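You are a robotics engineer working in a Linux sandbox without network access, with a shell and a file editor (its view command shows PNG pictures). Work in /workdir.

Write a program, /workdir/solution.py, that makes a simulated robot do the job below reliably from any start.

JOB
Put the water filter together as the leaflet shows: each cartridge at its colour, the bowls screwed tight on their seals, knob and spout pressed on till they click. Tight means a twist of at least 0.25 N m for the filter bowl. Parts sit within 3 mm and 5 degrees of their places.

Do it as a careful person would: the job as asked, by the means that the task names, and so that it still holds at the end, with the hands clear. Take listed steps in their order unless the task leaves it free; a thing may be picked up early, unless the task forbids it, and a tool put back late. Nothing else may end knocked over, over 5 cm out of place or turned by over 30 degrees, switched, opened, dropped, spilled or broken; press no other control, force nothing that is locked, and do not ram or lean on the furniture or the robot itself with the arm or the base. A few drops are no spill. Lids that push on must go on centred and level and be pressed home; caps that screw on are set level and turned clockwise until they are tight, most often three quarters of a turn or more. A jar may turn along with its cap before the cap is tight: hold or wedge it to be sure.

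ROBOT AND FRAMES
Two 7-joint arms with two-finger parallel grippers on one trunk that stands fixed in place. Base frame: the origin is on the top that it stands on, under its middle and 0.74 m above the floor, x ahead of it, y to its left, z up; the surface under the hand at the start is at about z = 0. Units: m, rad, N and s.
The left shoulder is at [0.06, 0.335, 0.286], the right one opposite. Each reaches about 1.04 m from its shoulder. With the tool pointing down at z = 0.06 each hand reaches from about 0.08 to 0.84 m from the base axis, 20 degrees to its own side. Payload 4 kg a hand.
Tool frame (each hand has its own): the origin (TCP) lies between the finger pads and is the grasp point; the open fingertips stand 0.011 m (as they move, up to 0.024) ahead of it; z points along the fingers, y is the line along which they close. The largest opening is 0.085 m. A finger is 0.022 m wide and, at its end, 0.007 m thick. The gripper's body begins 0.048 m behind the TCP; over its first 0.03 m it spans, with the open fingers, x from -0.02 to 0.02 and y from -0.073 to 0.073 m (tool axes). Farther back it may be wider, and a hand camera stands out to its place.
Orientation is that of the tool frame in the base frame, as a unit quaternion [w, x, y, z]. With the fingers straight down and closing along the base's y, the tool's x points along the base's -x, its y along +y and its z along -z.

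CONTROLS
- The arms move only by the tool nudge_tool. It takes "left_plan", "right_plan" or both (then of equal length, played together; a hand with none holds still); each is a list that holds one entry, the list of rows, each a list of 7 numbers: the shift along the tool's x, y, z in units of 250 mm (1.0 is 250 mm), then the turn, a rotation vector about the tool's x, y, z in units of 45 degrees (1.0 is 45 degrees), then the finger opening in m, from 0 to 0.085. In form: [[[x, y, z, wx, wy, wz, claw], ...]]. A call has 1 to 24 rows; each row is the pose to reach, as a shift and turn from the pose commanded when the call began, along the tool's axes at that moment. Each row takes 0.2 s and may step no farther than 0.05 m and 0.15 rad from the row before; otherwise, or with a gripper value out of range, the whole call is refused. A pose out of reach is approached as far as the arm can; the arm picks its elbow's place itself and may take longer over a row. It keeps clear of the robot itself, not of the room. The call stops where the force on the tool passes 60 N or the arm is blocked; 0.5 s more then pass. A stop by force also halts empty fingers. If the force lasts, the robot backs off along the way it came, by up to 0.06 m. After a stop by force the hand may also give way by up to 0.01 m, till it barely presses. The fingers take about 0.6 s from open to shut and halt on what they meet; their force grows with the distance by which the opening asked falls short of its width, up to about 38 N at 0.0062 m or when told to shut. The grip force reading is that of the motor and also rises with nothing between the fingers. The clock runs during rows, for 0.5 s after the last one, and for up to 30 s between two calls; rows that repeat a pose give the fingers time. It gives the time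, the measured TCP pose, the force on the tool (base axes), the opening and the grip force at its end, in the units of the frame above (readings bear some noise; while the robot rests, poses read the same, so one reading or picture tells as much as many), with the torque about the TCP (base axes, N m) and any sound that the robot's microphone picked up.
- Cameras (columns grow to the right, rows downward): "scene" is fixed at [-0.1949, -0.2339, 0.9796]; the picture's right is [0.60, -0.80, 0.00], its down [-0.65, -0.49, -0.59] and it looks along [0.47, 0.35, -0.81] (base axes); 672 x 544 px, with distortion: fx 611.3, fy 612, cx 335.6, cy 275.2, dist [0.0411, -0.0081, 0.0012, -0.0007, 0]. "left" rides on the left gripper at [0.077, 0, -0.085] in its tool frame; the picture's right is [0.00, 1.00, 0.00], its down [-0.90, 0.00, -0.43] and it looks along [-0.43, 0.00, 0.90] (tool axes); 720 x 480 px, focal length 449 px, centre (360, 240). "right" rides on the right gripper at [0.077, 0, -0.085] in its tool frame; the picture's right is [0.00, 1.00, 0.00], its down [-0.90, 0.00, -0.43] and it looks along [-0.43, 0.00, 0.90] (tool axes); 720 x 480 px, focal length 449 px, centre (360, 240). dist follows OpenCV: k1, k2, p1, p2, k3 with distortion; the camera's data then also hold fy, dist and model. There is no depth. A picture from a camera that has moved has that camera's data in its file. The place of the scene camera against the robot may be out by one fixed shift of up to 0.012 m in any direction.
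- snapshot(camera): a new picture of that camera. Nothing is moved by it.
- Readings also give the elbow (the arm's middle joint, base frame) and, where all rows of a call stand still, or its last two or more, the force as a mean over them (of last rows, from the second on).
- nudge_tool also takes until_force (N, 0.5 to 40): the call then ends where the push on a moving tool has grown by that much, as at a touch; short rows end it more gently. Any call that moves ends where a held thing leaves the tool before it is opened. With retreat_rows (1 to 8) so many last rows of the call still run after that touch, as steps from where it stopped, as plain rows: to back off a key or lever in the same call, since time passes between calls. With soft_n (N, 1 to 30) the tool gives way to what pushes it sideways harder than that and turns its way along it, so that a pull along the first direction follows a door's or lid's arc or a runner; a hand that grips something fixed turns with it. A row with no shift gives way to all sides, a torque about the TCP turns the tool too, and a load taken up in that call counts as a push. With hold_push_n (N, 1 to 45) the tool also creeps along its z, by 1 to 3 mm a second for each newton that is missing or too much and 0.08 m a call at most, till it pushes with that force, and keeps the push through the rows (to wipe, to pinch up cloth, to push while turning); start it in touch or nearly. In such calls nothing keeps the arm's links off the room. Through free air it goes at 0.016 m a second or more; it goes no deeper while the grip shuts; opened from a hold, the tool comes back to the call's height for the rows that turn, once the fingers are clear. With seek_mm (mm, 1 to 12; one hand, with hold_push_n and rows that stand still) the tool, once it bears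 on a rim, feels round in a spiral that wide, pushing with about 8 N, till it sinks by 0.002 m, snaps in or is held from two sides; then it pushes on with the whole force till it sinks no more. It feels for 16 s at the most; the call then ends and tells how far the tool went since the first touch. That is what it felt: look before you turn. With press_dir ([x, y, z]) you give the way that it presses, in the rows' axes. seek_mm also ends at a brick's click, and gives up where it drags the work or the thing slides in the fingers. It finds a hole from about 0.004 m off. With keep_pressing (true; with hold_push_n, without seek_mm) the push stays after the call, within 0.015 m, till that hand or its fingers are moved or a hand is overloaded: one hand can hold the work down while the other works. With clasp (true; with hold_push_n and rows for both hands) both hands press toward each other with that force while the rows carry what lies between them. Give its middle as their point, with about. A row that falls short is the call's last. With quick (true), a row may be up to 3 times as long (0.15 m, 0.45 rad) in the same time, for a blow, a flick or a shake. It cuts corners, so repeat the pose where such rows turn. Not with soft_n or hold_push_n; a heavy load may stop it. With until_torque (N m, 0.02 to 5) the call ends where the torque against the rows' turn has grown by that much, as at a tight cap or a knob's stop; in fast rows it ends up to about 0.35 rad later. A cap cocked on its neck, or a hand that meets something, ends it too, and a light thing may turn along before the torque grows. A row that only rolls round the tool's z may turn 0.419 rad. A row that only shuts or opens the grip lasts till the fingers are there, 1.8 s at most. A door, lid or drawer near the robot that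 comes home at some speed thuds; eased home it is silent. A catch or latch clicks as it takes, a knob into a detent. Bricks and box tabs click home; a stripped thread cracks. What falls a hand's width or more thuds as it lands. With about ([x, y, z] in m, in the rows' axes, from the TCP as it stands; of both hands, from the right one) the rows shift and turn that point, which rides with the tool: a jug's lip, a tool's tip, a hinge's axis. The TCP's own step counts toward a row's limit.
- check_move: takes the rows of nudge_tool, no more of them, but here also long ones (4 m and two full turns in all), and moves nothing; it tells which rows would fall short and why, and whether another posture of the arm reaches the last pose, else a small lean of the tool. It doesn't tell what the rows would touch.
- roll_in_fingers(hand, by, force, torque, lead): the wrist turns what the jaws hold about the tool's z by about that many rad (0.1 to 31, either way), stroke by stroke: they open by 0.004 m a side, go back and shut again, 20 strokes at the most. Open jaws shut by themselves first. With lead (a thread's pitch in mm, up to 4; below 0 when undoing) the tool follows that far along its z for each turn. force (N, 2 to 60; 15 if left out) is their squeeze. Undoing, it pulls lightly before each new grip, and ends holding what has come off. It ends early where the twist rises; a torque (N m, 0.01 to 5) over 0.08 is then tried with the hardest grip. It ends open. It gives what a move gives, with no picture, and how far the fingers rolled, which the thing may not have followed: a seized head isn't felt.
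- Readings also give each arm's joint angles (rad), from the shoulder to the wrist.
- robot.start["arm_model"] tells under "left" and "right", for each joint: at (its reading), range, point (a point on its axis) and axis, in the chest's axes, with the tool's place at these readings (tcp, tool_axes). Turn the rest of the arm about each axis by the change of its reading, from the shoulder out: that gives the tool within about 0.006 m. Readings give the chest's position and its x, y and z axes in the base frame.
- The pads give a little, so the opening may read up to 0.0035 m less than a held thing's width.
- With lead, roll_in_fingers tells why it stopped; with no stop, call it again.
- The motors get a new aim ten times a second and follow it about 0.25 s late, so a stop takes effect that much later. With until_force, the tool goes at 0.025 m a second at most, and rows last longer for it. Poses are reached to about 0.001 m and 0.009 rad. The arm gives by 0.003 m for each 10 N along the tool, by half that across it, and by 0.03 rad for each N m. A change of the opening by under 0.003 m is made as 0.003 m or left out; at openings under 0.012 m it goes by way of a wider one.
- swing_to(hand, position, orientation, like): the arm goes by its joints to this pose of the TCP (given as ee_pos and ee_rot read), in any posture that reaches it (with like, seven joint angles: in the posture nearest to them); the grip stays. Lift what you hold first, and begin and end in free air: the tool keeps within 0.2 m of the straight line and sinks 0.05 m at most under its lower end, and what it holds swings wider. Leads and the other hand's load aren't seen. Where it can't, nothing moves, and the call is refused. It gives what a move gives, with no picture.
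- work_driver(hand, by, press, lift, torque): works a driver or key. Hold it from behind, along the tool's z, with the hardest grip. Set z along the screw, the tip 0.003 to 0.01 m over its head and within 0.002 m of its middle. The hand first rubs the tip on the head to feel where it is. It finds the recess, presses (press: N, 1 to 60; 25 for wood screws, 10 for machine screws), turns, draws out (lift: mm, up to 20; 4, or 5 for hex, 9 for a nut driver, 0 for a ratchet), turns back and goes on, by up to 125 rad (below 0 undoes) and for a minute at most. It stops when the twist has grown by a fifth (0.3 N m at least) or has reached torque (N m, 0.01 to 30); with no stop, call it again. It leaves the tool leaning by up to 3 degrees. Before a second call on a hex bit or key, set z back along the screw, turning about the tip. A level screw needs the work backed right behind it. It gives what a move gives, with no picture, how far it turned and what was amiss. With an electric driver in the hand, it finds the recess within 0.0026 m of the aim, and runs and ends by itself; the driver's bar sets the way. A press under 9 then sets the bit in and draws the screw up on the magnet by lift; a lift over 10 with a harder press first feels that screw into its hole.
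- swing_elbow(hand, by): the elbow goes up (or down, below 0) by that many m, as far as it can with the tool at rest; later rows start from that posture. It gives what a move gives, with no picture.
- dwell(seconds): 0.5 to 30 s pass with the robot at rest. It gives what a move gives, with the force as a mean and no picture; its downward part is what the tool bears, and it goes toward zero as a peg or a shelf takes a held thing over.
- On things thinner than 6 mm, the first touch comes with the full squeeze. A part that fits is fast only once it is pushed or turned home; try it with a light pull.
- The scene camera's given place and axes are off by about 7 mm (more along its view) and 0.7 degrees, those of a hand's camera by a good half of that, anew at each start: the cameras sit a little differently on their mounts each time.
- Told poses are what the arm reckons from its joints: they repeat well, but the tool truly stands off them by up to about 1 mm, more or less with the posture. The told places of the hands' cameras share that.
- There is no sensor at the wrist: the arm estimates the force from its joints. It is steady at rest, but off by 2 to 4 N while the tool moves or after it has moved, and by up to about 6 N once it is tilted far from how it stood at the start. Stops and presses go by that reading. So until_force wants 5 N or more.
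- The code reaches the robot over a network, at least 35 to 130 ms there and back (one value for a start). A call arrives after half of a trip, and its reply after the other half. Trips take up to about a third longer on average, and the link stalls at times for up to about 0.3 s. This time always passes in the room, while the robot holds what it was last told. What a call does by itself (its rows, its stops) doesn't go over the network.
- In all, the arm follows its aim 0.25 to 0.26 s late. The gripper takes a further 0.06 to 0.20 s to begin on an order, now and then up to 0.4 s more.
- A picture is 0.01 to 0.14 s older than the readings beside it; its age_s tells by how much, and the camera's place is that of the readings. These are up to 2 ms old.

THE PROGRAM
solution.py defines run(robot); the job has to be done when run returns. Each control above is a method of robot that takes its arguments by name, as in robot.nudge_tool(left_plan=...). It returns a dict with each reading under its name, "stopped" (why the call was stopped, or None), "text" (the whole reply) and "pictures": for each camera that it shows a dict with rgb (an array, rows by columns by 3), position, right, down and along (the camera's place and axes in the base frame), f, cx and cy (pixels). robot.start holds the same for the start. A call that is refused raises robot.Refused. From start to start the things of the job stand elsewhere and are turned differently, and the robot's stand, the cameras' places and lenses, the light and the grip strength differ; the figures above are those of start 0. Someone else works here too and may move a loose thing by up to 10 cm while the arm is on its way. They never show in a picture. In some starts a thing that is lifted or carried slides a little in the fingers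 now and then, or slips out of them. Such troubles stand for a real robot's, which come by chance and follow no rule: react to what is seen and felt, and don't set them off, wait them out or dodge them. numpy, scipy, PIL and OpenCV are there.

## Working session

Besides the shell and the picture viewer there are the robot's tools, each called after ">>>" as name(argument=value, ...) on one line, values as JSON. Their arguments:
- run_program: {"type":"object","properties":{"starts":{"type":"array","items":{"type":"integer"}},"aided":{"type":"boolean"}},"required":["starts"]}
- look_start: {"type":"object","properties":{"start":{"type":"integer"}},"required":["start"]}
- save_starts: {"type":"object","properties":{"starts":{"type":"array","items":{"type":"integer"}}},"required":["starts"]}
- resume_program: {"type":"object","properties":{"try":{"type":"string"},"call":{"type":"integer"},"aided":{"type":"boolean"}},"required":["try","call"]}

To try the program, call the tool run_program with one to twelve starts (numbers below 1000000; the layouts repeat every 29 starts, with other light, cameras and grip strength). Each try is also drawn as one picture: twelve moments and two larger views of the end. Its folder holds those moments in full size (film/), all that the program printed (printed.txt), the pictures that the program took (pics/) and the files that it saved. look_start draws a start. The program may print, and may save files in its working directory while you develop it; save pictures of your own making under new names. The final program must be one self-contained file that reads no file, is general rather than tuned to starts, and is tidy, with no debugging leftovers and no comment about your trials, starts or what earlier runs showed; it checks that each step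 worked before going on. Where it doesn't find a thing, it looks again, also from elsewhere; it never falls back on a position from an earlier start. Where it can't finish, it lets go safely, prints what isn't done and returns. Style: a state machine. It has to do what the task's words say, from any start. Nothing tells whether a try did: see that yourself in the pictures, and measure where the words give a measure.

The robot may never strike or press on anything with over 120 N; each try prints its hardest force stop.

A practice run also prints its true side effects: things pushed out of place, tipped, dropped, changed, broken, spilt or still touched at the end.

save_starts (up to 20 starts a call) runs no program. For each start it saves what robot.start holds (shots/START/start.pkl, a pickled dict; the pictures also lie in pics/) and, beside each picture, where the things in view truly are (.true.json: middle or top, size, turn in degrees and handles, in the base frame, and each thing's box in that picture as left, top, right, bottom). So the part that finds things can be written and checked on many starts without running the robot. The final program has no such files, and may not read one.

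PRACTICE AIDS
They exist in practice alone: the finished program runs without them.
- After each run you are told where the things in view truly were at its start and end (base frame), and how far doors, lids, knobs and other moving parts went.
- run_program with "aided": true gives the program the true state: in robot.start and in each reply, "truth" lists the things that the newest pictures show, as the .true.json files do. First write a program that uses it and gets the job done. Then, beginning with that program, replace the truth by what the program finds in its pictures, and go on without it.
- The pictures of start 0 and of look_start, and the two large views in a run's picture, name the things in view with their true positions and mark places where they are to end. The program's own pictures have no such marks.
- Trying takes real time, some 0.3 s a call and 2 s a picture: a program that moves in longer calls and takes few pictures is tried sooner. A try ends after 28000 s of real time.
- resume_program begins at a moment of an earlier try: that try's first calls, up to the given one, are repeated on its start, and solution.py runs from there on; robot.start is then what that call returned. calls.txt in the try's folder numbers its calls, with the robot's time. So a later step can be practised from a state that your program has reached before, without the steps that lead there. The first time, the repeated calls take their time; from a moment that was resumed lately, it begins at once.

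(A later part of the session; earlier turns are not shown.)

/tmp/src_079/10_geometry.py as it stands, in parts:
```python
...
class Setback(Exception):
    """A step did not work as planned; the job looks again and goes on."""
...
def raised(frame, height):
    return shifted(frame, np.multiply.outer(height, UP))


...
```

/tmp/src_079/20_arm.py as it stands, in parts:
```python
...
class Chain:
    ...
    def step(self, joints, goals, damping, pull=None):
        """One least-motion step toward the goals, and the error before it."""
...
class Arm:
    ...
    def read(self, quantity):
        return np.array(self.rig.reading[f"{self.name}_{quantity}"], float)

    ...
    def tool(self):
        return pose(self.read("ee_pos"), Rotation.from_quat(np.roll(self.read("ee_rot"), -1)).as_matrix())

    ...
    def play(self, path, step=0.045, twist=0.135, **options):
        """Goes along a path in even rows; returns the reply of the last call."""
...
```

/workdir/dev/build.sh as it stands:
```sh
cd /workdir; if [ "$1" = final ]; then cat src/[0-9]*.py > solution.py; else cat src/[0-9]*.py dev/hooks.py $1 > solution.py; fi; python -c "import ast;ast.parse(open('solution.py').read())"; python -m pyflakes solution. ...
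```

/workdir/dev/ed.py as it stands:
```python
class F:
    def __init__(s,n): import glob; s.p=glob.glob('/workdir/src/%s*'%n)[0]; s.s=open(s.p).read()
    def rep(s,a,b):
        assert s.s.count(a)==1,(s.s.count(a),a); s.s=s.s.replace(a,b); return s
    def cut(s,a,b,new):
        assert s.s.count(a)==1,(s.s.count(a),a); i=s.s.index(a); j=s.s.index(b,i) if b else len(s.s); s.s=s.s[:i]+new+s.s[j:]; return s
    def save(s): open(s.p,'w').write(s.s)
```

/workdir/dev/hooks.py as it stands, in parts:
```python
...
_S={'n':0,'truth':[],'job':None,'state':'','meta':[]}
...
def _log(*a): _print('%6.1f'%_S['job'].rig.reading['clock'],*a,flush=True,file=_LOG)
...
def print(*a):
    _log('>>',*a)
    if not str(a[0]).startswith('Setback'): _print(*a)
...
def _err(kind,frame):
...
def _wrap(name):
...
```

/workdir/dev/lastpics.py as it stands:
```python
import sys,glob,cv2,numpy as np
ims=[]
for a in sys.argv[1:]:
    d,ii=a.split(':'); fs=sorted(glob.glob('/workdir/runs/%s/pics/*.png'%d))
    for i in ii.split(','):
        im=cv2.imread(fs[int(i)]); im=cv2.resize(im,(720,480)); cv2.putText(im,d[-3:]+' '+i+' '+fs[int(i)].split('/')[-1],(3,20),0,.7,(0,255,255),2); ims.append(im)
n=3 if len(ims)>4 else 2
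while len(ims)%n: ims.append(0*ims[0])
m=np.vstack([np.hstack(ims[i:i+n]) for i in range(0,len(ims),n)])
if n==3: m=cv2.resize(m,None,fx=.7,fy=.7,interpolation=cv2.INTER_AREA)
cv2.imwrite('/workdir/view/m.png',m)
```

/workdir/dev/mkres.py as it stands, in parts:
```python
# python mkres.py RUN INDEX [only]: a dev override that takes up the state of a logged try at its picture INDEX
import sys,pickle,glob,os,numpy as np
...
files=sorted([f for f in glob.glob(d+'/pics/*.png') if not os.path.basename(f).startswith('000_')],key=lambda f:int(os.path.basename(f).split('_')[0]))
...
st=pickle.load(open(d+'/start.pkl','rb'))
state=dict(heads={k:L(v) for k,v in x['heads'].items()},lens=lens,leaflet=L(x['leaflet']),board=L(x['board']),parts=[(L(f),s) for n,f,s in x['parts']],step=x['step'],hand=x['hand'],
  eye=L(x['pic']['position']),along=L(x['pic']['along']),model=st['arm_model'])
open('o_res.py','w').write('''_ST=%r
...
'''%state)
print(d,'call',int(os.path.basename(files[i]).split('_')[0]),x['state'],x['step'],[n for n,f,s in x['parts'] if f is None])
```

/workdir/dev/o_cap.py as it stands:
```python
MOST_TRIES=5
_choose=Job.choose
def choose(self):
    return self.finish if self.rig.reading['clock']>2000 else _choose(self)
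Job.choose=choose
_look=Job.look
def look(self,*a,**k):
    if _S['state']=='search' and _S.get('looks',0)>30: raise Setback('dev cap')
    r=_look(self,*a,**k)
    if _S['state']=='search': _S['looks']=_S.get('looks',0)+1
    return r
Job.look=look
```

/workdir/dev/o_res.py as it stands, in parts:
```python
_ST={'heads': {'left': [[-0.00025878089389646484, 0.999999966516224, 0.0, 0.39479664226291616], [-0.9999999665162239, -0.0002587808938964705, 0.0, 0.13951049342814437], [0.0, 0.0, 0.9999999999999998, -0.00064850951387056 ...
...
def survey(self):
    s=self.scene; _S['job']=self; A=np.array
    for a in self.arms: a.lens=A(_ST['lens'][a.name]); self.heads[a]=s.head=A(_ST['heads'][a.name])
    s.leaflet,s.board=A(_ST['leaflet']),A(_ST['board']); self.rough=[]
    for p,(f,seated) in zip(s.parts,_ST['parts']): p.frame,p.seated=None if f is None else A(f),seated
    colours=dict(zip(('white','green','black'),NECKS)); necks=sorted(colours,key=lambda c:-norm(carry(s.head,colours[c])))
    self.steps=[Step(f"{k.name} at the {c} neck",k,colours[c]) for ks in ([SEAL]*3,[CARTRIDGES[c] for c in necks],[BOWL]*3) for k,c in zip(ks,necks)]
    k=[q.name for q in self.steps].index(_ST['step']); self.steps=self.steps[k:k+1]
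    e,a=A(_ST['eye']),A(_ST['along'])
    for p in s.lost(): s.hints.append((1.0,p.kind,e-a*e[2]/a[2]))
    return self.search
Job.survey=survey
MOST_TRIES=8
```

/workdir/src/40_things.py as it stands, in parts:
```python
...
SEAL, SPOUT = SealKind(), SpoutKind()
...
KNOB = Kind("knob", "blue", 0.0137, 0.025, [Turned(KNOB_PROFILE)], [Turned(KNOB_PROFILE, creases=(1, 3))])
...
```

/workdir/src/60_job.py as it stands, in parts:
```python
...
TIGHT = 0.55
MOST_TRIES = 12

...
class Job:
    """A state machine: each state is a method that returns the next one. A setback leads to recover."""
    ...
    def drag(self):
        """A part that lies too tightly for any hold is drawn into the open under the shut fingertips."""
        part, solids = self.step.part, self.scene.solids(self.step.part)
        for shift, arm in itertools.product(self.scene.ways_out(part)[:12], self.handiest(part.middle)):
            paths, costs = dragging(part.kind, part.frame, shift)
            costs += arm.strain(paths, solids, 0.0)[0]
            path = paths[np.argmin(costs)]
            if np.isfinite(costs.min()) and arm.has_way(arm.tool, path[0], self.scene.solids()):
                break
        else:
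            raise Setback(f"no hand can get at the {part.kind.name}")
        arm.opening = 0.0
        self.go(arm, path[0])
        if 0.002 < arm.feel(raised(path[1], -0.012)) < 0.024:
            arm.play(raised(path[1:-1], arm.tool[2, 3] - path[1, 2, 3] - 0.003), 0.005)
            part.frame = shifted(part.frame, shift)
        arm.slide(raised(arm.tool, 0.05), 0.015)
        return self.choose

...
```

>>> resume_program(try="061_start463", call=437)

```text
start 463: the program ran to its end; ended at 943 s after 118 calls; force stops 0; side effects: wf bowl1 is still touched; picture: runs/083_start463/film.png
truly, at the start (base frame, m): rubber seal middle [0.186, 0.251, 0.023], turned -76.0 degrees; white cartridge middle [0.385, 0.346, 0.052], turned 29.0 degrees; rubber seal middle [0.206, 0.173, 0.023], turned -76.0 degrees; green cartridge middle [0.316, 0.389, 0.052], turned -99.0 degrees; rubber seal middle [0.226, 0.096, 0.023], turned -76.0 degrees; black cartridge middle [0.343, 0.478, 0.052], turned -32.0 degrees; filter bowl middle [0.324, -0.188, 0.028], turned -59.0 degrees; filter bowl middle [0.507, -0.124, 0.028], turned 71.0 degrees; filter bowl middle [0.384, -0.331, 0.028], turned -157.0 degrees; spout middle [0.252, -0.006, 0.086], turned 14.0 degrees; tap knob middle [0.296, -0.079, 0.013], turned -3.0 degrees; parts board middle [0.214, 0.142, 0.016], turned -76.0 degrees; leaflet middle [0.651, 0.166, 0.133], turned -94.0 degrees
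truly, at the end (base frame, m): rubber seal middle [0.394, 0.052, 0.037], turned -90.0 degrees; white cartridge middle [0.395, 0.228, 0.086], turned 5.0 degrees; rubber seal middle [0.395, 0.229, 0.037], turned -70.0 degrees; green cartridge middle [0.395, 0.14, 0.086], turned -137.0 degrees; rubber seal middle [0.394, 0.139, 0.037], turned -71.0 degrees; black cartridge middle [0.395, 0.052, 0.086], turned -147.0 degrees; filter bowl middle [0.324, -0.188, 0.028], turned -59.0 degrees; filter bowl middle [0.099, 0.257, 0.028], turned -43.0 degrees; filter bowl middle [0.384, -0.331, 0.028], turned -157.0 degrees; spout middle [0.252, -0.009, 0.086], turned 14.0 degrees; tap knob middle [0.296, -0.079, 0.013], turned -3.0 degrees
Not done: bowl at the white neck.
setbacks 2
```

```bash
cd /workdir; grep -v "swing\|refit\|TOUCH" runs/083_start463/log.txt | head -50
```

```text
/workdir/runs/083_start463
 690.2 search  #0
 697.1   !! thud None 
 730.9    lost []
 730.9 examine [bowl at the white neck] #5
 741.9    measure 2 0.87 UNSURE
 745.9    measure 3 0.85 
 745.9    at [115.0, 274.0, 32.0] tilt 85
 745.9 plan  #8
 745.9 drag  #8
 761.9   !!  None reach
 761.9 >> Setback in drag: the left hand fell short by 0.013 m and 0.00 rad.
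 761.9 recover  #8
 764.5 examine [bowl at the white neck] #8
 769.9    measure 2 0.80 
 769.9    at [116.0, 274.0, 32.0] tilt 85
 769.9 plan  #10
 769.9 drag  #10
 769.9   check_move: left hand would fall short: row 17, 18, 19, 20, 21, 22 (row 17: the arm would meet the robot's body; short by 0.005 m and 0.052 rad; no clear posture reaches th
 769.9   check_move: left hand would fall short: row 17, 18, 19, 20, 21, 22 (row 17: the arm would meet the robot's body; short by 0.006 m and 0.052 rad; no clear posture reaches th
 777.0   !!  None reach
 777.0 >> Setback in drag: the left hand fell short by 0.012 m and 0.00 rad.
 777.0 recover  #10
 779.4 examine [bowl at the white neck] #10
 802.7    measure 2 0.75 
 802.7    at [116.0, 273.0, 32.0] tilt 85
 802.7 plan  #12
 802.7 drag  #12
 822.3    feel short 7.0 z 82.4
 827.6 examine [bowl at the white neck] #12
 831.0    LOSE bowl at [76.0, 204.0, 32.0] tilt 85
 831.0    at [115.0, 272.0, 29.0] tilt 90
 831.0 examine [bowl at the white neck] #13
 837.3    measure 2 0.72 
 837.3    at [114.0, 272.0, 29.0] tilt 90
 837.3 plan  #15
 837.3 drag  #15
 857.8    feel short 15.1 z 82.6
 863.3 examine [bowl at the white neck] #15
 867.5    LOSE bowl at [73.0, 203.0, 29.0] tilt 90
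 867.5    at [112.0, 269.0, 29.0] tilt 90
 867.5 examine [bowl at the white neck] #16
 900.1    measure 2 0.75 
 900.1    at [111.0, 269.0, 29.0] tilt 90
 900.1 plan  #18
 900.1 drag  #18
 925.7    feel short 16.2 z 79.5
 931.0 examine [bowl at the white neck] #18
 933.0    LOSE bowl at [70.0, 200.0, 29.0] tilt 90
 933.0    at [99.0, 257.0, 29.0] tilt 90
```

View /workdir/runs/083_start463/film.png

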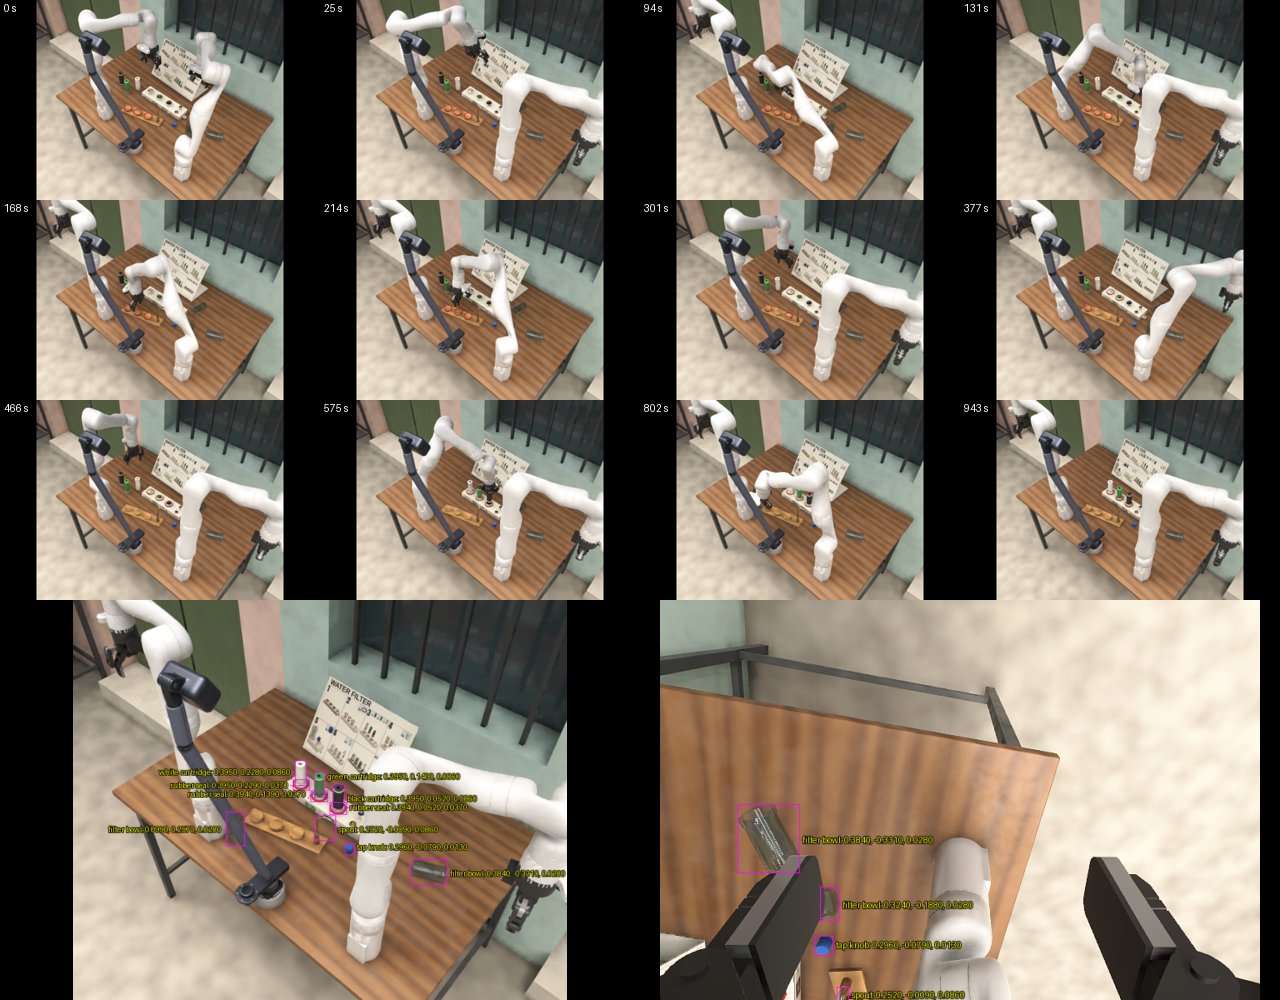

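```bash
cd /workdir; grep -n "FORCED" -A14 runs/061_start463/log.txt | grep -v "swing\|refit" | sed -n 28,60p; tail -8 runs/083_start463/log.txt; cd dev; python lastpics.py 083_start463:-17,-16,-15,-6,-3,-1; ls ../runs/083_start463/pics/*.png | xargs -n1 basename | tr '\n' ' '
```

```text
168- 497.7 pick  #51
169- 500.7    offset [-0.8, 0.5, 0.0] err [-1.3, 0.0, 0.0] tilt 0/0
170- 506.3    feel short 0.6 z 90.4
171- 508.9    width 0.0355 39.5
--
221: 619.9    FORCED SLIP at [383.0, 10.0, 288.0]
222- 619.9 >> Setback in bring: forced.
223- 619.9    LOSE bowl err [-0.5, -0.8, 0.5] tilt 90/90 yawerr 0
224- 619.9 recover  #67
225- 620.6 search  #67
226- 631.9    lost []
227- 631.9 examine [bowl at the white neck] #71
228- 641.5    measure 2 0.68 UNSURE
229- 645.8    measure 3 0.58 UNSURE
230- 651.3    measure 4 0.52 UNSURE
231- 651.3    err [25.0, 0.8, -8.5] tilt 86/74 yawerr -171
232- 651.3 plan  #75
233- 651.3    left hold [-12.0, 0.0, 71.0] tilt -85 on head cpu 0.3
234- 651.3 pick  #75
235- 660.7    offset [1.7, 2.0, -0.0] err [26.8, 2.7, -8.5] tilt 86/74 yawerr -171
--
333:1250.9    FORCED SLIP at [294.0, -80.0, 77.0]
334-1250.9 >> Setback in bring: forced.
335-1250.9    LOSE knob err [-1.1, -1.0, -0.5] tilt 0/0
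336-1250.9 recover  #100
337-1253.5 search  #100
344-1275.5    lost []
345-1275.5 examine [knob] #102
346-1280.3    measure 2 1.01 
347-1280.3    err [-0.0, -0.4, -0.5] tilt 0/0
--
377:1339.0    FORCED SLIP at [248.0, 11.0, 189.0]
378-1339.0 >> Setback in bring: forced.
 931.0 examine [bowl at the white neck] #18
 933.0    LOSE bowl at [70.0, 200.0, 29.0] tilt 90
 933.0    at [99.0, 257.0, 29.0] tilt 90
 933.0 finish  #19
 937.1    swing 
 940.2    swing 
 943.3    swing 
 943.3 >> Not done: bowl at the white neck.
486_left.png 489_left.png 492_left.png 500_right.png 505_left.png 508_left.png 511_left.png 514_left.png 523_left.png 526_left.png 541_right.png 546_right.png 556_right.png 559_right.png 562_right.png 573_right.png 580_left.png 589_left.png 601_left.png 
```

View /workdir/view/m.png

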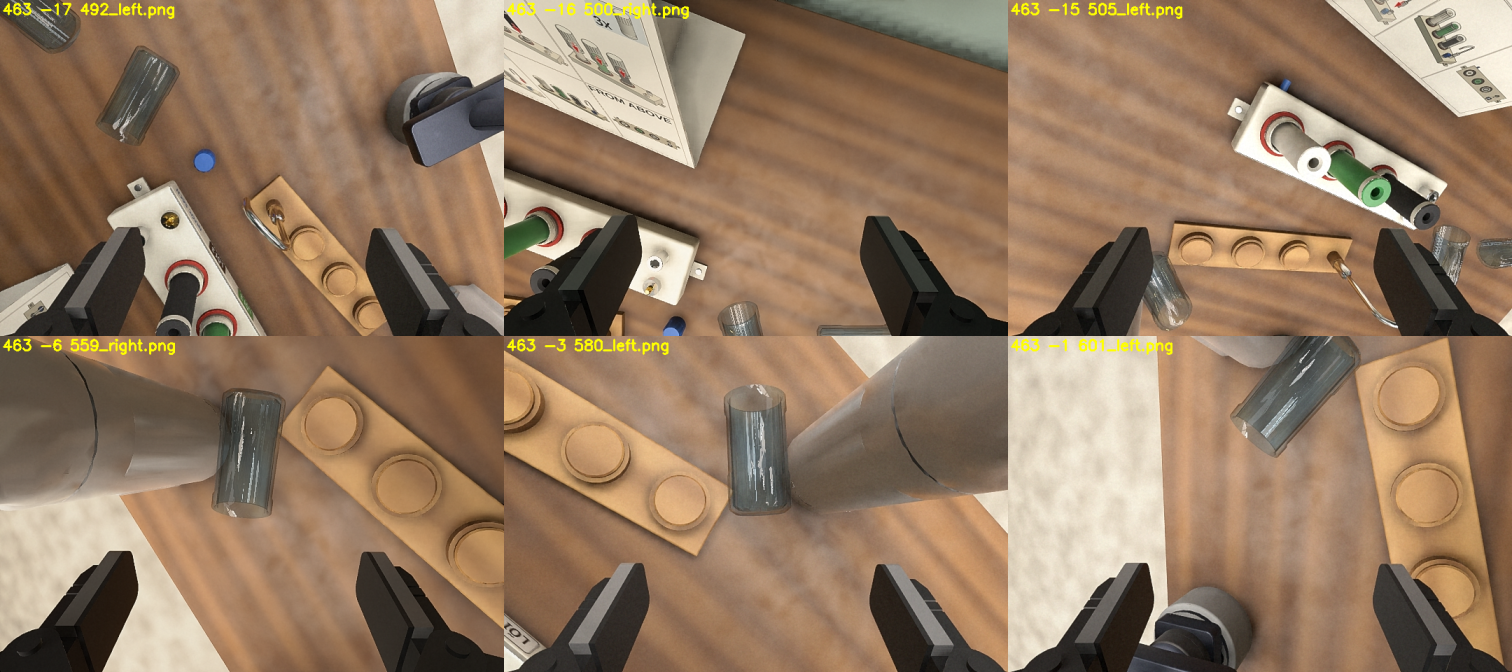

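```bash
cd /workdir/dev; python - <<'E'
from ed import F
F('60').rep('''            arm.play(raised(path[1:-1], arm.tool[2, 3] - path[1, 2, 3] - 0.003), 0.005)
''','''            depth = 0.003 + 0.001 * self.rig.whim
            arm.play(raised(path[1:-1], arm.tool[2, 3] - path[1, 2, 3] - depth), 0.005)
''').rep("MOST_TRIES = 12","MOST_TRIES = 18").save()
s=open('mkres.py').read()
s=s.replace("print(d,'call',int(os.path.basename(files[i]).split('_')[0]),","print(d,'call',[l.split()[0] for l in open(d+'/calls.txt') if 'snapshot' in l and abs(float(l.split()[1])-x['last']['clock'])<1.5],")
s=s.replace("MOST_TRIES=8","MOST_TRIES=14").replace("    return self.search\n","    self.steps[0].tries=int(_ST.get('tries',0))\n    return self.search\n").replace("model=st['arm_model'])","model=st['arm_model'],tries=(sys.argv[3:] or [0])[0])")
open('mkres.py','w').write(s)
E
python mkres.py 061_start463 67; python mkres.py 083_start463 13 4;  cd ..; sh dev/build.sh "dev/o_cap.py dev/o_res.py"; grep -n snapshot runs/083_start463/calls.txt | tail -8
```

```text
/workdir/runs/061_start463 call ['396'] search bowl at the white neck ['bowl']
/workdir/runs/083_start463 call ['512'] examine bowl at the white neck []
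499:499 802.8 s snapshot
509:509 831.0 s snapshot
512:512 832.9 s snapshot
515:515 837.4 s snapshot
525:525 867.5 s snapshot
532:532 884.2 s snapshot
540:540 900.3 s snapshot
552:552 933.0 s snapshot
```

>>> resume_program(try="083_start463", call=512)

```text
start 463: the program ran to its end; ended at 1211 s after 125 calls; force stops 0; side effects: none; picture: runs/084_start463/film.png
truly, at the start (base frame, m): rubber seal middle [0.186, 0.251, 0.023], turned -76.0 degrees; white cartridge middle [0.385, 0.346, 0.052], turned 29.0 degrees; rubber seal middle [0.206, 0.173, 0.023], turned -76.0 degrees; green cartridge middle [0.316, 0.389, 0.052], turned -99.0 degrees; rubber seal middle [0.226, 0.096, 0.023], turned -76.0 degrees; black cartridge middle [0.343, 0.478, 0.052], turned -32.0 degrees; filter bowl middle [0.324, -0.188, 0.028], turned -59.0 degrees; filter bowl middle [0.507, -0.124, 0.028], turned 71.0 degrees; filter bowl middle [0.384, -0.331, 0.028], turned -157.0 degrees; spout middle [0.252, -0.006, 0.086], turned 14.0 degrees; tap knob middle [0.296, -0.079, 0.013], turned -3.0 degrees; parts board middle [0.214, 0.142, 0.016], turned -76.0 degrees; leaflet middle [0.651, 0.166, 0.133], turned -94.0 degrees
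truly, at the end (base frame, m): rubber seal middle [0.394, 0.052, 0.037], turned -90.0 degrees; white cartridge middle [0.395, 0.228, 0.086], turned 5.0 degrees; rubber seal middle [0.395, 0.229, 0.037], turned -70.0 degrees; green cartridge middle [0.395, 0.14, 0.086], turned -137.0 degrees; rubber seal middle [0.394, 0.139, 0.037], turned -71.0 degrees; black cartridge middle [0.395, 0.052, 0.086], turned -147.0 degrees; filter bowl middle [0.324, -0.188, 0.028], turned -59.0 degrees; filter bowl middle [0.395, 0.228, 0.093], turned -139.0 degrees; filter bowl middle [0.384, -0.331, 0.028], turned -157.0 degrees; spout middle [0.252, -0.009, 0.086], turned 14.0 degrees; tap knob middle [0.296, -0.079, 0.013], turned -3.0 degrees
The water filter is put together.
setbacks 0
```

```bash
cd /workdir; grep -v "swing\|refit" runs/084_start463/log.txt | cut -c1-150 | head -60; cd dev; python mkres.py 061_start463 67; cd ..; sh dev/build.sh "dev/o_cap.py dev/o_res.py"
```

```text
/workdir/runs/084_start463
 832.9 search  #0
 832.9    lost []
 832.9 examine [bowl at the white neck] #0
 849.8    measure 2 0.63 UNSURE
 862.4    measure 3 0.69 
 862.4    at [113.0, 272.0, 29.0] tilt 90
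 862.4 plan  #3
 862.4 drag  #3
 872.3    TOUCH drag bowl grew 0.6 abs 0.9 went 48.4
 873.4    TOUCH drag bowl grew -0.5 abs 1.4 went 0.2
 873.4    feel short 14.7 z 82.2
 878.9 examine [bowl at the white neck] #3
 897.9    LOSE bowl at [73.0, 203.0, 29.0] tilt 90
 897.9    at [110.0, 269.0, 29.0] tilt 90
 897.9 examine [bowl at the white neck] #4
 918.4    measure 2 0.74 
 918.4    at [110.0, 269.0, 29.0] tilt 90
 918.4 plan  #6
 918.4 drag  #6
 937.1    TOUCH drag bowl grew 1.0 abs 2.0 went 47.7
 938.3    TOUCH drag bowl grew -0.3 abs 1.7 went 0.1
 938.3    feel short 14.1 z 81.6
 944.0 examine [bowl at the white neck] #6
 948.1    LOSE bowl at [70.0, 200.0, 29.0] tilt 90
 948.1    at [86.0, 238.0, 29.0] tilt 90
 948.1 examine [bowl at the white neck] #7
 954.7    measure 2 0.89 
 954.7    at [85.0, 238.0, 29.0] tilt 90
 954.7 plan  #9
 954.7    right hold [-6.0, 0.0, 20.0] tilt -90 STAGING [329.0, 400.0, 28.0] cpu 0.5
 954.7 pick  #9
 974.9    offset [0.5, 0.2, -0.0] at [86.0, 238.0, 29.0] tilt 90
 980.5    feel short 0.9 z 35.0
 983.1    width 0.0562 40.0
 983.1 bring  #10
1000.3 lower  #10
1000.3    hand ['r'] expected at [277.0, 400.0, 78.0] tilt 90 fitted at [277.0, 401.0, 77.0] tilt 91
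1007.4    TOUCH lower bowl grew 0.7 abs 1.3 went 35.2
1008.7    TOUCH lower bowl grew 0.0 abs 1.2 went 0.5
1008.7    feel short 12.4 z 35.6
1010.9 examine [bowl at the white neck] #11
1028.5    measure 2 0.89 
1028.5    at [276.0, 401.0, 28.0] tilt 90
1028.5 plan  #13
1028.5    right hold [12.0, 0.0, 71.0] tilt 85 on head cpu 0.3
1028.5 pick  #13
1046.4    offset [1.2, 0.8, -0.0] at [277.0, 401.0, 28.0] tilt 90
1052.1    feel short 1.0 z 38.9
1054.6    width 0.0555 35.9
1054.6 bring  #14
1071.0 lower  #14
1071.0    hand ['r'] expected at [394.0, 229.0, 216.0] tilt 0 fitted at [397.0, 230.0, 216.0] tilt 0
1081.0    TOUCH lower bowl grew -0.4 abs 2.2 went 43.8
1082.2    TOUCH lower bowl grew -0.2 abs 3.2 went 0.1
1082.2    feel short 11.6 z 118.9
1084.4 check  #15
1084.4 screw [bowl at the white neck] #15
1100.3    feel short 0.9 z 136.4
1151.6   roll 12.008 None z 131.0 
/workdir/runs/061_start463 call ['396'] search bowl at the white neck ['bowl']
```

>>> resume_program(try="061_start463", call=396)

```text
start 463: the program ran to its end; ended at 805 s after 55 calls; force stops 0; side effects: none; picture: runs/085_start463/film.png
truly, at the start (base frame, m): rubber seal middle [0.186, 0.251, 0.023], turned -76.0 degrees; white cartridge middle [0.385, 0.346, 0.052], turned 29.0 degrees; rubber seal middle [0.206, 0.173, 0.023], turned -76.0 degrees; green cartridge middle [0.316, 0.389, 0.052], turned -99.0 degrees; rubber seal middle [0.226, 0.096, 0.023], turned -76.0 degrees; black cartridge middle [0.343, 0.478, 0.052], turned -32.0 degrees; filter bowl middle [0.324, -0.188, 0.028], turned -59.0 degrees; filter bowl middle [0.507, -0.124, 0.028], turned 71.0 degrees; filter bowl middle [0.384, -0.331, 0.028], turned -157.0 degrees; spout middle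 [0.252, -0.006, 0.086], turned 14.0 degrees; tap knob middle [0.296, -0.079, 0.013], turned -3.0 degrees; parts board middle [0.214, 0.142, 0.016], turned -76.0 degrees; leaflet middle [0.651, 0.166, 0.133], turned -94.0 degrees
truly, at the end (base frame, m): rubber seal middle [0.394, 0.052, 0.037], turned -90.0 degrees; white cartridge middle [0.395, 0.228, 0.086], turned 7.0 degrees; rubber seal middle [0.395, 0.229, 0.037], turned -70.0 degrees; green cartridge middle [0.394, 0.14, 0.086], turned -139.0 degrees; rubber seal middle [0.394, 0.139, 0.037], turned -71.0 degrees; black cartridge middle [0.395, 0.052, 0.086], turned -147.0 degrees; filter bowl middle [0.324, -0.188, 0.028], turned -59.0 degrees; filter bowl middle [0.395, 0.228, 0.093], turned -64.0 degrees; filter bowl middle [0.384, -0.331, 0.028], turned -157.0 degrees; spout middle [0.252, -0.005, 0.086], turned 17.0 degrees; tap knob middle [0.296, -0.079, 0.013], turned -3.0 degrees
The water filter is put together.
setbacks 0
```

```bash
cd /workdir; grep -v "swing\|refit\|TOUCH" runs/085_start463/log.txt | cut -c1-150 | head -40
```

```text
/workdir/runs/085_start463
 622.8 search  #0
 632.5    lost []
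 632.5 examine [bowl at the white neck] #2
 643.4    measure 2 0.70 
 643.4    at [310.0, 15.0, 51.0] tilt 73
 643.4 plan  #4
 643.4    left hold [0.0, 0.0, 72.0] tilt 50 on head cpu 0.3
 643.4 pick  #4
 652.9    offset [-0.0, 0.3, -0.0] at [310.0, 15.0, 51.0] tilt 73
 658.5    feel short 0.7 z 56.9
 660.9    width 0.0562 39.8
 660.9 bring  #5
 674.8 lower  #5
 674.8    hand ['l'] expected at [394.0, 227.0, 216.0] tilt 0 fitted at [394.0, 228.0, 219.0] tilt 0
 686.7    feel short 13.5 z 119.3
 689.0 check  #6
 689.0 screw [bowl at the white neck] #6
 694.7    feel short 0.5 z 137.3
 746.6   roll 12.008 None z 132.9 
 788.5   roll 6.842 the twist at the wrist rose to the torque asked for z 130.1 
 795.2    feel short 7.9 z 169.7
 796.0 finish  #6
 804.5 >> The water filter is put together.
```

```bash
cd /workdir; cat > dev/o_d4.py <<'E'
import os as _os,re as _re,random as _rd
_n=int((_re.findall(r'start(\d+)',_os.getcwd()) or [0])[0])
_r=_rd.Random(_n)
_DROPSEL=lambda r:[(k,_r.choice(['lift',0.15,0.3,0.45,0.6,0.75])) for k in ('white','green','black','bowl','bowl','bowl')]
_DROPSEL=lambda r:[(k,_r.choice(['lift',0.15,0.3,0.45,0.6,0.75])) for k in ('cartridge','cartridge','cartridge','bowl','bowl','bowl')]
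ONLY=lambda q:q.kind not in(KNOB,SPOUT)
MOST_TRIES=14
def choose(self):
    return self.finish if self.rig.reading['clock']>3400 else _choose(self)
Job.choose=choose
def look(self,*a,**k):
    if _S['state']=='search' and _S.get('looks',0)>90: raise Setback('dev cap')
    r=_look(self,*a,**k)
    if _S['state']=='search': _S['looks']=_S.get('looks',0)+1
    return r
Job.look=look
_due0=_due
def _due(job): return _due0(job) and job.step.name not in _S.setdefault('had',[])
_slip0=_slip
def _slip(job): _S['had'].append(job.step.name); _slip0(job)
_wrap('look_for_bowl')
_al=appraise_leaning
def appraise_leaning(views,kind,frame,solids):
    r=_al(views,kind,frame,solids)
    if r[0]>0.5: _log('   LEAN',kind.name,len(views),'%.2f'%r[0],_err(kind,r[1]))
    return r
E
sh dev/build.sh "dev/o_cap.py dev/o_drop.py dev/o_d4.py"
```

```text
(no output)
```

>>> run_program(starts=[558,559,560,561,562,563,564,565,566,567,568,569], aided=true)

```text
start 558: the program ran to its end; ended at 1437 s after 710 calls; force stops 0; side effects: none; picture: runs/086_start558/film.png
truly, at the start (base frame, m): rubber seal middle [0.199, 0.261, 0.023], turned -73.0 degrees; white cartridge middle [0.376, 0.329, 0.052], turned -126.0 degrees; rubber seal middle [0.223, 0.185, 0.023], turned -73.0 degrees; green cartridge middle [0.306, 0.456, 0.052], turned -162.0 degrees; rubber seal middle [0.246, 0.108, 0.023], turned -73.0 degrees; black cartridge middle [0.107, 0.252, 0.052], turned -118.0 degrees; filter bowl middle [0.221, -0.154, 0.028], turned 71.0 degrees; filter bowl middle [0.526, -0.27, 0.028], turned 55.0 degrees; filter bowl middle [0.39, -0.273, 0.028], turned -12.0 degrees; spout middle [0.277, 0.009, 0.086], turned 17.0 degrees; tap knob middle [0.181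, -0.068, 0.013], turned -82.0 degrees; leaflet middle [0.629, 0.124, 0.133], turned -79.0 degrees; parts board middle [0.232, 0.154, 0.016], turned -73.0 degrees
truly, at the end (base frame, m): rubber seal middle [0.394, 0.052, 0.037], turned -90.0 degrees; white cartridge middle [0.396, 0.228, 0.086], turned -15.0 degrees; rubber seal middle [0.394, 0.228, 0.037], turned -75.0 degrees; green cartridge middle [0.395, 0.14, 0.086], turned -49.0 degrees; rubber seal middle [0.395, 0.14, 0.037], turned -77.0 degrees; black cartridge middle [0.394, 0.052, 0.086], turned -151.0 degrees; filter bowl middle [0.395, 0.228, 0.093], turned -18.0 degrees; filter bowl middle [0.395, 0.052, 0.093], turned 80.0 degrees; filter bowl middle [0.395, 0.14, 0.093], turned -168.0 degrees; spout middle [0.276, 0.009, 0.086], turned 17.0 degrees; tap knob middle [0.181, -0.068, 0.013], turned -82.0 degrees
The water filter is put together.
setbacks 6

start 559: the program ran to its end; ended at 1828 s after 907 calls; force stops 0; side effects: wf bowl1 was dropped, not set down; wf bowl0 was dropped, not set down; wf core2 was dropped, not set down; wf core1 was dropped, not set down; picture: runs/086_start559/film.png
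truly, at the start (base frame, m): rubber seal middle [0.214, 0.263, 0.023], turned -85.0 degrees; white cartridge middle [0.383, 0.316, 0.052], turned -134.0 degrees; rubber seal middle [0.221, 0.184, 0.023], turned -85.0 degrees; green cartridge middle [0.409, 0.404, 0.052], turned 55.0 degrees; rubber seal middle [0.228, 0.104, 0.023], turned -85.0 degrees; black cartridge middle [0.31, 0.386, 0.052], turned 16.0 degrees; filter bowl middle [0.266, -0.226, 0.028], turned -54.0 degrees; filter bowl middle [0.467, -0.219, 0.028], turned -97.0 degrees; filter bowl middle [0.364, -0.365, 0.028], turned -116.0 degrees; spout middle [0.238, 0.0, 0.086], turned 5.0 degrees; tap knob middle [0.287, -0.044, 0.013], turned -3.0 degrees; leaflet middle [0.598, 0.139, 0.133], turned -78.0 degrees; parts board middle [0.224, 0.152, 0.016], turned -85.0 degrees
truly, at the end (base frame, m): filter bowl middle [0.395, 0.052, 0.093], turned 76.0 degrees
The water filter is put together.
setbacks 15

start 560: the program ran to its end; ended at 1425 s after 722 calls; force stops 0; side effects: wf core2 was dropped, not set down; wf bowl0 was dropped, not set down; wf bowl1 was dropped, not set down; picture: runs/086_start560/film.png
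truly, at the start (base frame, m): rubber seal middle [0.255, 0.276, 0.023], turned -90.0 degrees; white cartridge middle [0.612, 0.362, 0.052], turned -112.0 degrees; rubber seal middle [0.255, 0.196, 0.023], turned -90.0 degrees; green cartridge middle [0.461, 0.436, 0.052], turned -164.0 degrees; rubber seal middle [0.256, 0.116, 0.023], turned -90.0 degrees; black cartridge middle [0.279, 0.388, 0.052], turned 0.0 degrees; filter bowl middle [0.399, -0.17, 0.028], turned -57.0 degrees; filter bowl middle [0.394, -0.346, 0.028], turned -2.0 degrees; spout middle [0.256, 0.012, 0.086], turned 0.0 degrees; tap knob middle [0.251, -0.147, 0.013], turned -50.0 degrees; leaflet middle [0.647, 0.103, 0.133], turned -86.0 degrees; parts board middle [0.256, 0.164, 0.016], turned -90.0 degrees
truly, at the end (base frame, m): rubber seal middle [0.394, 0.052, 0.037], turned -103.0 degrees; white cartridge middle [0.395, 0.228, 0.086], turned 28.0 degrees; rubber seal middle [0.394, 0.228, 0.037], turned -90.0 degrees; green cartridge middle [0.395, 0.14, 0.086], turned 125.0 degrees; rubber seal middle [0.394, 0.14, 0.037], turned -92.0 degrees; black cartridge middle [0.394, 0.052, 0.086], turned -174.0 degrees; filter bowl middle [0.395, 0.14, 0.093], turned 80.0 degrees; filter bowl middle [0.395, 0.228, 0.093], turned 88.0 degrees; filter bowl middle [0.395, 0.052, 0.093], turned -156.0 degrees; spout middle [0.254, 0.01, 0.086], turned 1.0 degrees; tap knob middle [0.222, -0.186, 0.013], turned -46.0 degrees
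The water filter is put together.
setbacks 6

start 561: the program ran to its end; ended at 1633 s after 841 calls; force stops 0; side effects: wf core1 was dropped, not set down; wf bowl1 was dropped, not set down; wf bowl2 was dropped, not set down; wf bowl0 was dropped, not set down; picture: runs/086_start561/film.png
truly, at the start (base frame, m): rubber seal middle [0.23, 0.405, 0.023], turned -102.0 degrees; white cartridge middle [0.465, 0.551, 0.052], turned -169.0 degrees; rubber seal middle [0.214, 0.327, 0.023], turned -102.0 degrees; green cartridge middle [0.262, 0.571, 0.052], turned 123.0 degrees; rubber seal middle [0.198, 0.248, 0.023], turned -102.0 degrees; black cartridge middle [0.354, 0.477, 0.052], turned -3.0 degrees; filter bowl middle [0.284, -0.051, 0.028], turned -167.0 degrees; filter bowl middle [0.417, 0.009, 0.028], turned 138.0 degrees; filter bowl middle [0.283, -0.21, 0.028], turned 158.0 degrees; spout middle [0.177, 0.146, 0.086], turned -12.0 degrees; tap knob middle [0.126, 0.06, 0.013], turned -144.0 degrees; leaflet middle [0.592, 0.135, 0.133], turned -90.0 degrees; parts board middle [0.207, 0.295, 0.016], turned -102.0 degrees
truly, at the end (base frame, m): 
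The water filter is put together.
setbacks 8

start 562: the program ran to its end; ended at 1526 s after 775 calls; force stops 0; side effects: wf core2 was dropped, not set down; wf core1 was dropped, not set down; wf bowl1 was dropped, not set down; picture: runs/086_start562/film.png
truly, at the start (base frame, m): rubber seal middle [0.209, 0.298, 0.023], turned -90.0 degrees; white cartridge middle [0.325, 0.389, 0.052], turned 162.0 degrees; rubber seal middle [0.209, 0.218, 0.023], turned -90.0 degrees; green cartridge middle [0.397, 0.516, 0.052], turned 84.0 degrees; rubber seal middle [0.209, 0.138, 0.023], turned -90.0 degrees; black cartridge middle [0.211, 0.443, 0.052], turned 120.0 degrees; filter bowl middle [0.242, -0.136, 0.028], turned 130.0 degrees; filter bowl middle [0.458, -0.264, 0.028], turned 42.0 degrees; filter bowl middle [0.281, -0.275, 0.028], turned 117.0 degrees; spout middle [0.209, 0.034, 0.086], turned 0.0 degrees; tap knob middle [0.258, -0.045, 0.013], turned -63.0 degrees; leaflet middle [0.572, 0.075, 0.133], turned -95.0 degrees; parts board middle [0.209, 0.186, 0.016], turned -90.0 degrees
truly, at the end (base frame, m): rubber seal middle [0.345, 0.051, 0.037], turned -101.0 degrees; white cartridge middle [0.345, 0.228, 0.086], turned -66.0 degrees; rubber seal middle [0.344, 0.229, 0.037], turned -90.0 degrees; green cartridge middle [0.345, 0.14, 0.086], turned -101.0 degrees; rubber seal middle [0.344, 0.14, 0.037], turned -91.0 degrees; black cartridge middle [0.345, 0.052, 0.086], turned -109.0 degrees; filter bowl middle [0.345, 0.228, 0.093], turned -39.0 degrees; filter bowl middle [0.345, 0.052, 0.093], turned 20.0 degrees; filter bowl middle [0.345, 0.14, 0.093], turned 164.0 degrees; spout middle [0.209,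 0.034, 0.086], turned 0.0 degrees; tap knob middle [0.258, -0.045, 0.013], turned -63.0 degrees
The water filter is put together.
setbacks 10

start 563: the program ran to its end; ended at 1387 s after 680 calls; force stops 0; side effects: none; picture: runs/086_start563/film.png
truly, at the start (base frame, m): rubber seal middle [0.264, 0.299, 0.023], turned -101.0 degrees; white cartridge middle [0.476, 0.371, 0.052], turned 97.0 degrees; rubber seal middle [0.248, 0.221, 0.023], turned -101.0 degrees; green cartridge middle [0.357, 0.407, 0.052], turned 12.0 degrees; rubber seal middle [0.232, 0.143, 0.023], turned -101.0 degrees; black cartridge middle [0.155, 0.408, 0.052], turned 152.0 degrees; filter bowl middle [0.298, -0.161, 0.028], turned -67.0 degrees; filter bowl middle [0.44, -0.117, 0.028], turned -92.0 degrees; filter bowl middle [0.342, -0.285, 0.028], turned 51.0 degrees; tap knob middle [0.202, -0.133, 0.013], turned -31.0 degrees; parts board middle [0.241, 0.19, 0.016], turned -101.0 degrees; leaflet middle [0.653, -0.015, 0.133], turned -91.0 degrees
truly, at the end (base frame, m): rubber seal middle [0.394, 0.053, 0.037], turned -117.0 degrees; white cartridge middle [0.395, 0.228, 0.086], turned -86.0 degrees; rubber seal middle [0.394, 0.228, 0.037], turned -88.0 degrees; green cartridge middle [0.395, 0.14, 0.086], turned 145.0 degrees; rubber seal middle [0.396, 0.139, 0.037], turned -139.0 degrees; black cartridge middle [0.395, 0.052, 0.086], turned 134.0 degrees; filter bowl middle [0.395, 0.14, 0.093], turned -91.0 degrees; filter bowl middle [0.395, 0.228, 0.093], turned -129.0 degrees; filter bowl middle [0.395, 0.052, 0.093], turned -148.0 degrees; spout middle [0.211, 0.04, 0.086], turned -11.0 degrees; tap knob middle [0.202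, -0.133, 0.013], turned -31.0 degrees
The water filter is put together.
setbacks 6

start 564: the program ran to its end; ended at 1555 s after 923 calls; force stops 0; side effects: wf bowl0 on the floor; picture: runs/086_start564/film.png
truly, at the start (base frame, m): rubber seal middle [0.223, 0.294, 0.023], turned -89.0 degrees; white cartridge middle [0.472, 0.33, 0.052], turned 44.0 degrees; rubber seal middle [0.224, 0.214, 0.023], turned -89.0 degrees; green cartridge middle [0.493, 0.493, 0.052], turned -13.0 degrees; rubber seal middle [0.226, 0.134, 0.023], turned -89.0 degrees; black cartridge middle [0.291, 0.415, 0.052], turned 48.0 degrees; filter bowl middle [0.238, -0.195, 0.028], turned -83.0 degrees; filter bowl middle [0.503, -0.17, 0.028], turned 93.0 degrees; filter bowl middle [0.407, -0.308, 0.028], turned 59.0 degrees; spout middle [0.228, 0.029, 0.086], turned 1.0 degrees; tap knob middle [0.188, -0.081, 0.013], turned 13.0 degrees; leaflet middle [0.627, 0.164, 0.133], turned -92.0 degrees; parts board middle [0.225, 0.182, 0.016], turned -89.0 degrees
truly, at the end (base frame, m): rubber seal middle [0.395, 0.053, 0.037], turned -28.0 degrees; white cartridge middle [0.396, 0.228, 0.086], turned 28.0 degrees; rubber seal middle [0.394, 0.228, 0.037], turned -80.0 degrees; green cartridge middle [0.394, 0.14, 0.086], turned -110.0 degrees; rubber seal middle [0.396, 0.14, 0.037], turned -76.0 degrees; black cartridge middle [0.395, 0.053, 0.086], turned 153.0 degrees; filter bowl middle [0.395, 0.228, 0.093], turned 114.0 degrees; filter bowl middle [0.407, -0.308, 0.028], turned 59.0 degrees; spout middle [0.225, 0.03, 0.086], turned -2.0 degrees; tap knob middle [0.178, -0.077, 0.013], turned 12.0 degrees
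Not done: bowl at the green neck, bowl at the black neck, finding the bowl.
setbacks 4

start 565: the program ran to its end; ended at 1866 s after 982 calls; force stops 0; side effects: wf core2 was dropped, not set down; wf bowl0 was dropped, not set down; wf bowl1 was dropped, not set down; wf core1 was dropped, not set down; picture: runs/086_start565/film.png
truly, at the start (base frame, m): rubber seal middle [0.29, 0.308, 0.023], turned -111.0 degrees; white cartridge middle [0.435, 0.384, 0.052], turned 87.0 degrees; rubber seal middle [0.261, 0.234, 0.023], turned -111.0 degrees; green cartridge middle [0.417, 0.494, 0.052], turned -51.0 degrees; rubber seal middle [0.233, 0.159, 0.023], turned -111.0 degrees; black cartridge middle [0.299, 0.41, 0.052], turned 10.0 degrees; filter bowl middle [0.183, -0.127, 0.028], turned 106.0 degrees; filter bowl middle [0.408, -0.152, 0.028], turned -84.0 degrees; filter bowl middle [0.455, -0.331, 0.028], turned -115.0 degrees; spout middle [0.195, 0.062, 0.086], turned -21.0 degrees; tap knob middle [0.234, -0.02, 0.013], turned 180.0 degrees; leaflet middle [0.602, 0.199, 0.133], turned -95.0 degrees; parts board middle [0.25, 0.204, 0.016], turned -111.0 degrees
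truly, at the end (base frame, m): 
The water filter is put together.
setbacks 11

start 566: the program ran to its end; ended at 1576 s after 819 calls; force stops 0; side effects: wf core2 was dropped, not set down; wf bowl0 was dropped, not set down; wf bowl1 was dropped, not set down; picture: runs/086_start566/film.png
truly, at the start (base frame, m): rubber seal middle [0.186, 0.337, 0.023], turned -75.0 degrees; white cartridge middle [0.406, 0.452, 0.052], turned 46.0 degrees; rubber seal middle [0.207, 0.26, 0.023], turned -75.0 degrees; green cartridge middle [0.533, 0.547, 0.052], turned -144.0 degrees; rubber seal middle [0.228, 0.182, 0.023], turned -75.0 degrees; black cartridge middle [0.212, 0.464, 0.052], turned 14.0 degrees; filter bowl middle [0.311, -0.138, 0.028], turned 150.0 degrees; filter bowl middle [0.605, -0.127, 0.028], turned -57.0 degrees; filter bowl middle [0.438, -0.266, 0.028], turned -39.0 degrees; spout middle [0.255, 0.082, 0.086], turned 15.0 degrees; leaflet middle [0.641, 0.221, 0.133], turned -85.0 degrees
truly, at the end (base frame, m): 
The water filter is put together.
setbacks 9

start 567: the program ran to its end; ended at 644 s after 457 calls; force stops 0; side effects: none; picture: runs/086_start567/film.png
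truly, at the start (base frame, m): rubber seal middle [0.404, -0.135, 0.023], turned 1.0 degrees; white cartridge middle [0.325, 0.113, 0.052], turned -33.0 degrees; rubber seal middle [0.484, -0.133, 0.023], turned 1.0 degrees; green cartridge middle [0.253, 0.111, 0.052], turned -177.0 degrees; rubber seal middle [0.564, -0.132, 0.023], turned 1.0 degrees; black cartridge middle [0.263, -0.131, 0.052], turned 59.0 degrees; filter bowl middle [0.668, -0.269, 0.028], turned -2.0 degrees; filter bowl middle [0.781, 0.087, 0.028], turned 165.0 degrees; filter bowl middle [0.982, 0.056, 0.028], turned -58.0 degrees; spout middle [0.668, -0.13, 0.086], turned 91.0 degrees; tap knob middle [0.744, -0.143, 0.013], turned 157.0 degrees; parts board middle [0.516, -0.133, 0.016], turned 1.0 degrees; leaflet middle [0.523, 0.31, 0.133], turned 3.0 degrees
truly, at the end (base frame, m): rubber seal middle [0.429, 0.037, 0.047], turned -71.0 degrees; white cartridge middle [0.325, 0.113, 0.052], turned -33.0 degrees; rubber seal middle [0.51, 0.045, 0.037], turned 4.0 degrees; green cartridge middle [0.253, 0.111, 0.052], turned -177.0 degrees; rubber seal middle [0.597, 0.044, 0.037], turned 0.0 degrees; black cartridge middle [0.263, -0.131, 0.052], turned 59.0 degrees; filter bowl middle [0.668, -0.269, 0.028], turned -2.0 degrees; filter bowl middle [0.781, 0.087, 0.028], turned 165.0 degrees; filter bowl middle [0.982, 0.056, 0.028], turned -58.0 degrees; spout middle [0.668, -0.13, 0.086], turned 91.0 degrees; tap knob middle [0.744, -0.143, 0.013], turned 157.0 degrees; leaflet middle [0.523, 0.31, 0.133], turned 3.0 degrees
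Not done: seal at the white neck, black cartridge at the black neck, green cartridge at the green neck, white cartridge at the white neck, bowl at the black neck, bowl at the green neck, bowl at the white neck.
setbacks 14

start 568: the program ran to its end; ended at 1598 s after 884 calls; force stops 0; side effects: wf core2 was dropped, not set down; wf bowl1 was dropped, not set down; wf bowl0 was dropped, not set down; picture: runs/086_start568/film.png
truly, at the start (base frame, m): rubber seal middle [0.231, 0.233, 0.023], turned -89.0 degrees; white cartridge middle [0.284, 0.334, 0.052], turned 51.0 degrees; rubber seal middle [0.233, 0.153, 0.023], turned -89.0 degrees; green cartridge middle [0.423, 0.355, 0.052], turned 46.0 degrees; rubber seal middle [0.234, 0.073, 0.023], turned -89.0 degrees; black cartridge middle [0.13, 0.208, 0.052], turned -69.0 degrees; filter bowl middle [0.217, -0.292, 0.028], turned 117.0 degrees; filter bowl middle [0.51, -0.301, 0.028], turned 22.0 degrees; filter bowl middle [0.366, -0.388, 0.028], turned -6.0 degrees; spout middle [0.236, -0.031, 0.086], turned 1.0 degrees; tap knob middle [0.18, -0.083, 0.013], turned 156.0 degrees; leaflet middle [0.538, 0.022, 0.133], turned -98.0 degrees; parts board middle [0.233, 0.121, 0.016], turned -89.0 degrees
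truly, at the end (base frame, m): rubber seal middle [0.344, 0.002, 0.037], turned -100.0 degrees; white cartridge middle [0.345, 0.178, 0.086], turned 118.0 degrees; rubber seal middle [0.344, 0.177, 0.037], turned -133.0 degrees; green cartridge middle [0.344, 0.09, 0.086], turned 16.0 degrees; rubber seal middle [0.345, 0.089, 0.037], turned -138.0 degrees; black cartridge middle [0.345, 0.002, 0.086], turned 40.0 degrees; filter bowl middle [0.345, 0.178, 0.093], turned -23.0 degrees; filter bowl middle [0.434, 0.02, 0.029], turned -13.0 degrees; filter bowl middle [0.366, -0.388, 0.028], turned -6.0 degrees; spout middle [0.237, -0.031, 0.086], turned 1.0 degrees; tap knob middle [0.18, -0.083, 0.013], turned 156.0 degrees
Not done: bowl at the green neck, bowl at the black neck, finding the bowl, finding the bowl.
setbacks 5

start 569: the program ran to its end; ended at 1445 s after 721 calls; force stops 0; side effects: none; picture: runs/086_start569/film.png
truly, at the start (base frame, m): rubber seal middle [0.214, 0.311, 0.023], turned -97.0 degrees; white cartridge middle [0.439, 0.396, 0.052], turned 45.0 degrees; rubber seal middle [0.205, 0.232, 0.023], turned -97.0 degrees; green cartridge middle [0.228, 0.422, 0.052], turned -130.0 degrees; rubber seal middle [0.196, 0.152, 0.023], turned -97.0 degrees; filter bowl middle [0.31, -0.119, 0.028], turned -58.0 degrees; filter bowl middle [0.439, -0.175, 0.028], turned 7.0 degrees; filter bowl middle [0.321, -0.288, 0.028], turned 128.0 degrees; spout middle [0.184, 0.049, 0.086], turned -7.0 degrees; tap knob middle [0.094, 0.05, 0.013], turned 7.0 degrees; leaflet middle [0.612, 0.123, 0.133], turned -91.0 degrees
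truly, at the end (base frame, m): 
The water filter is put together.
setbacks 6
```

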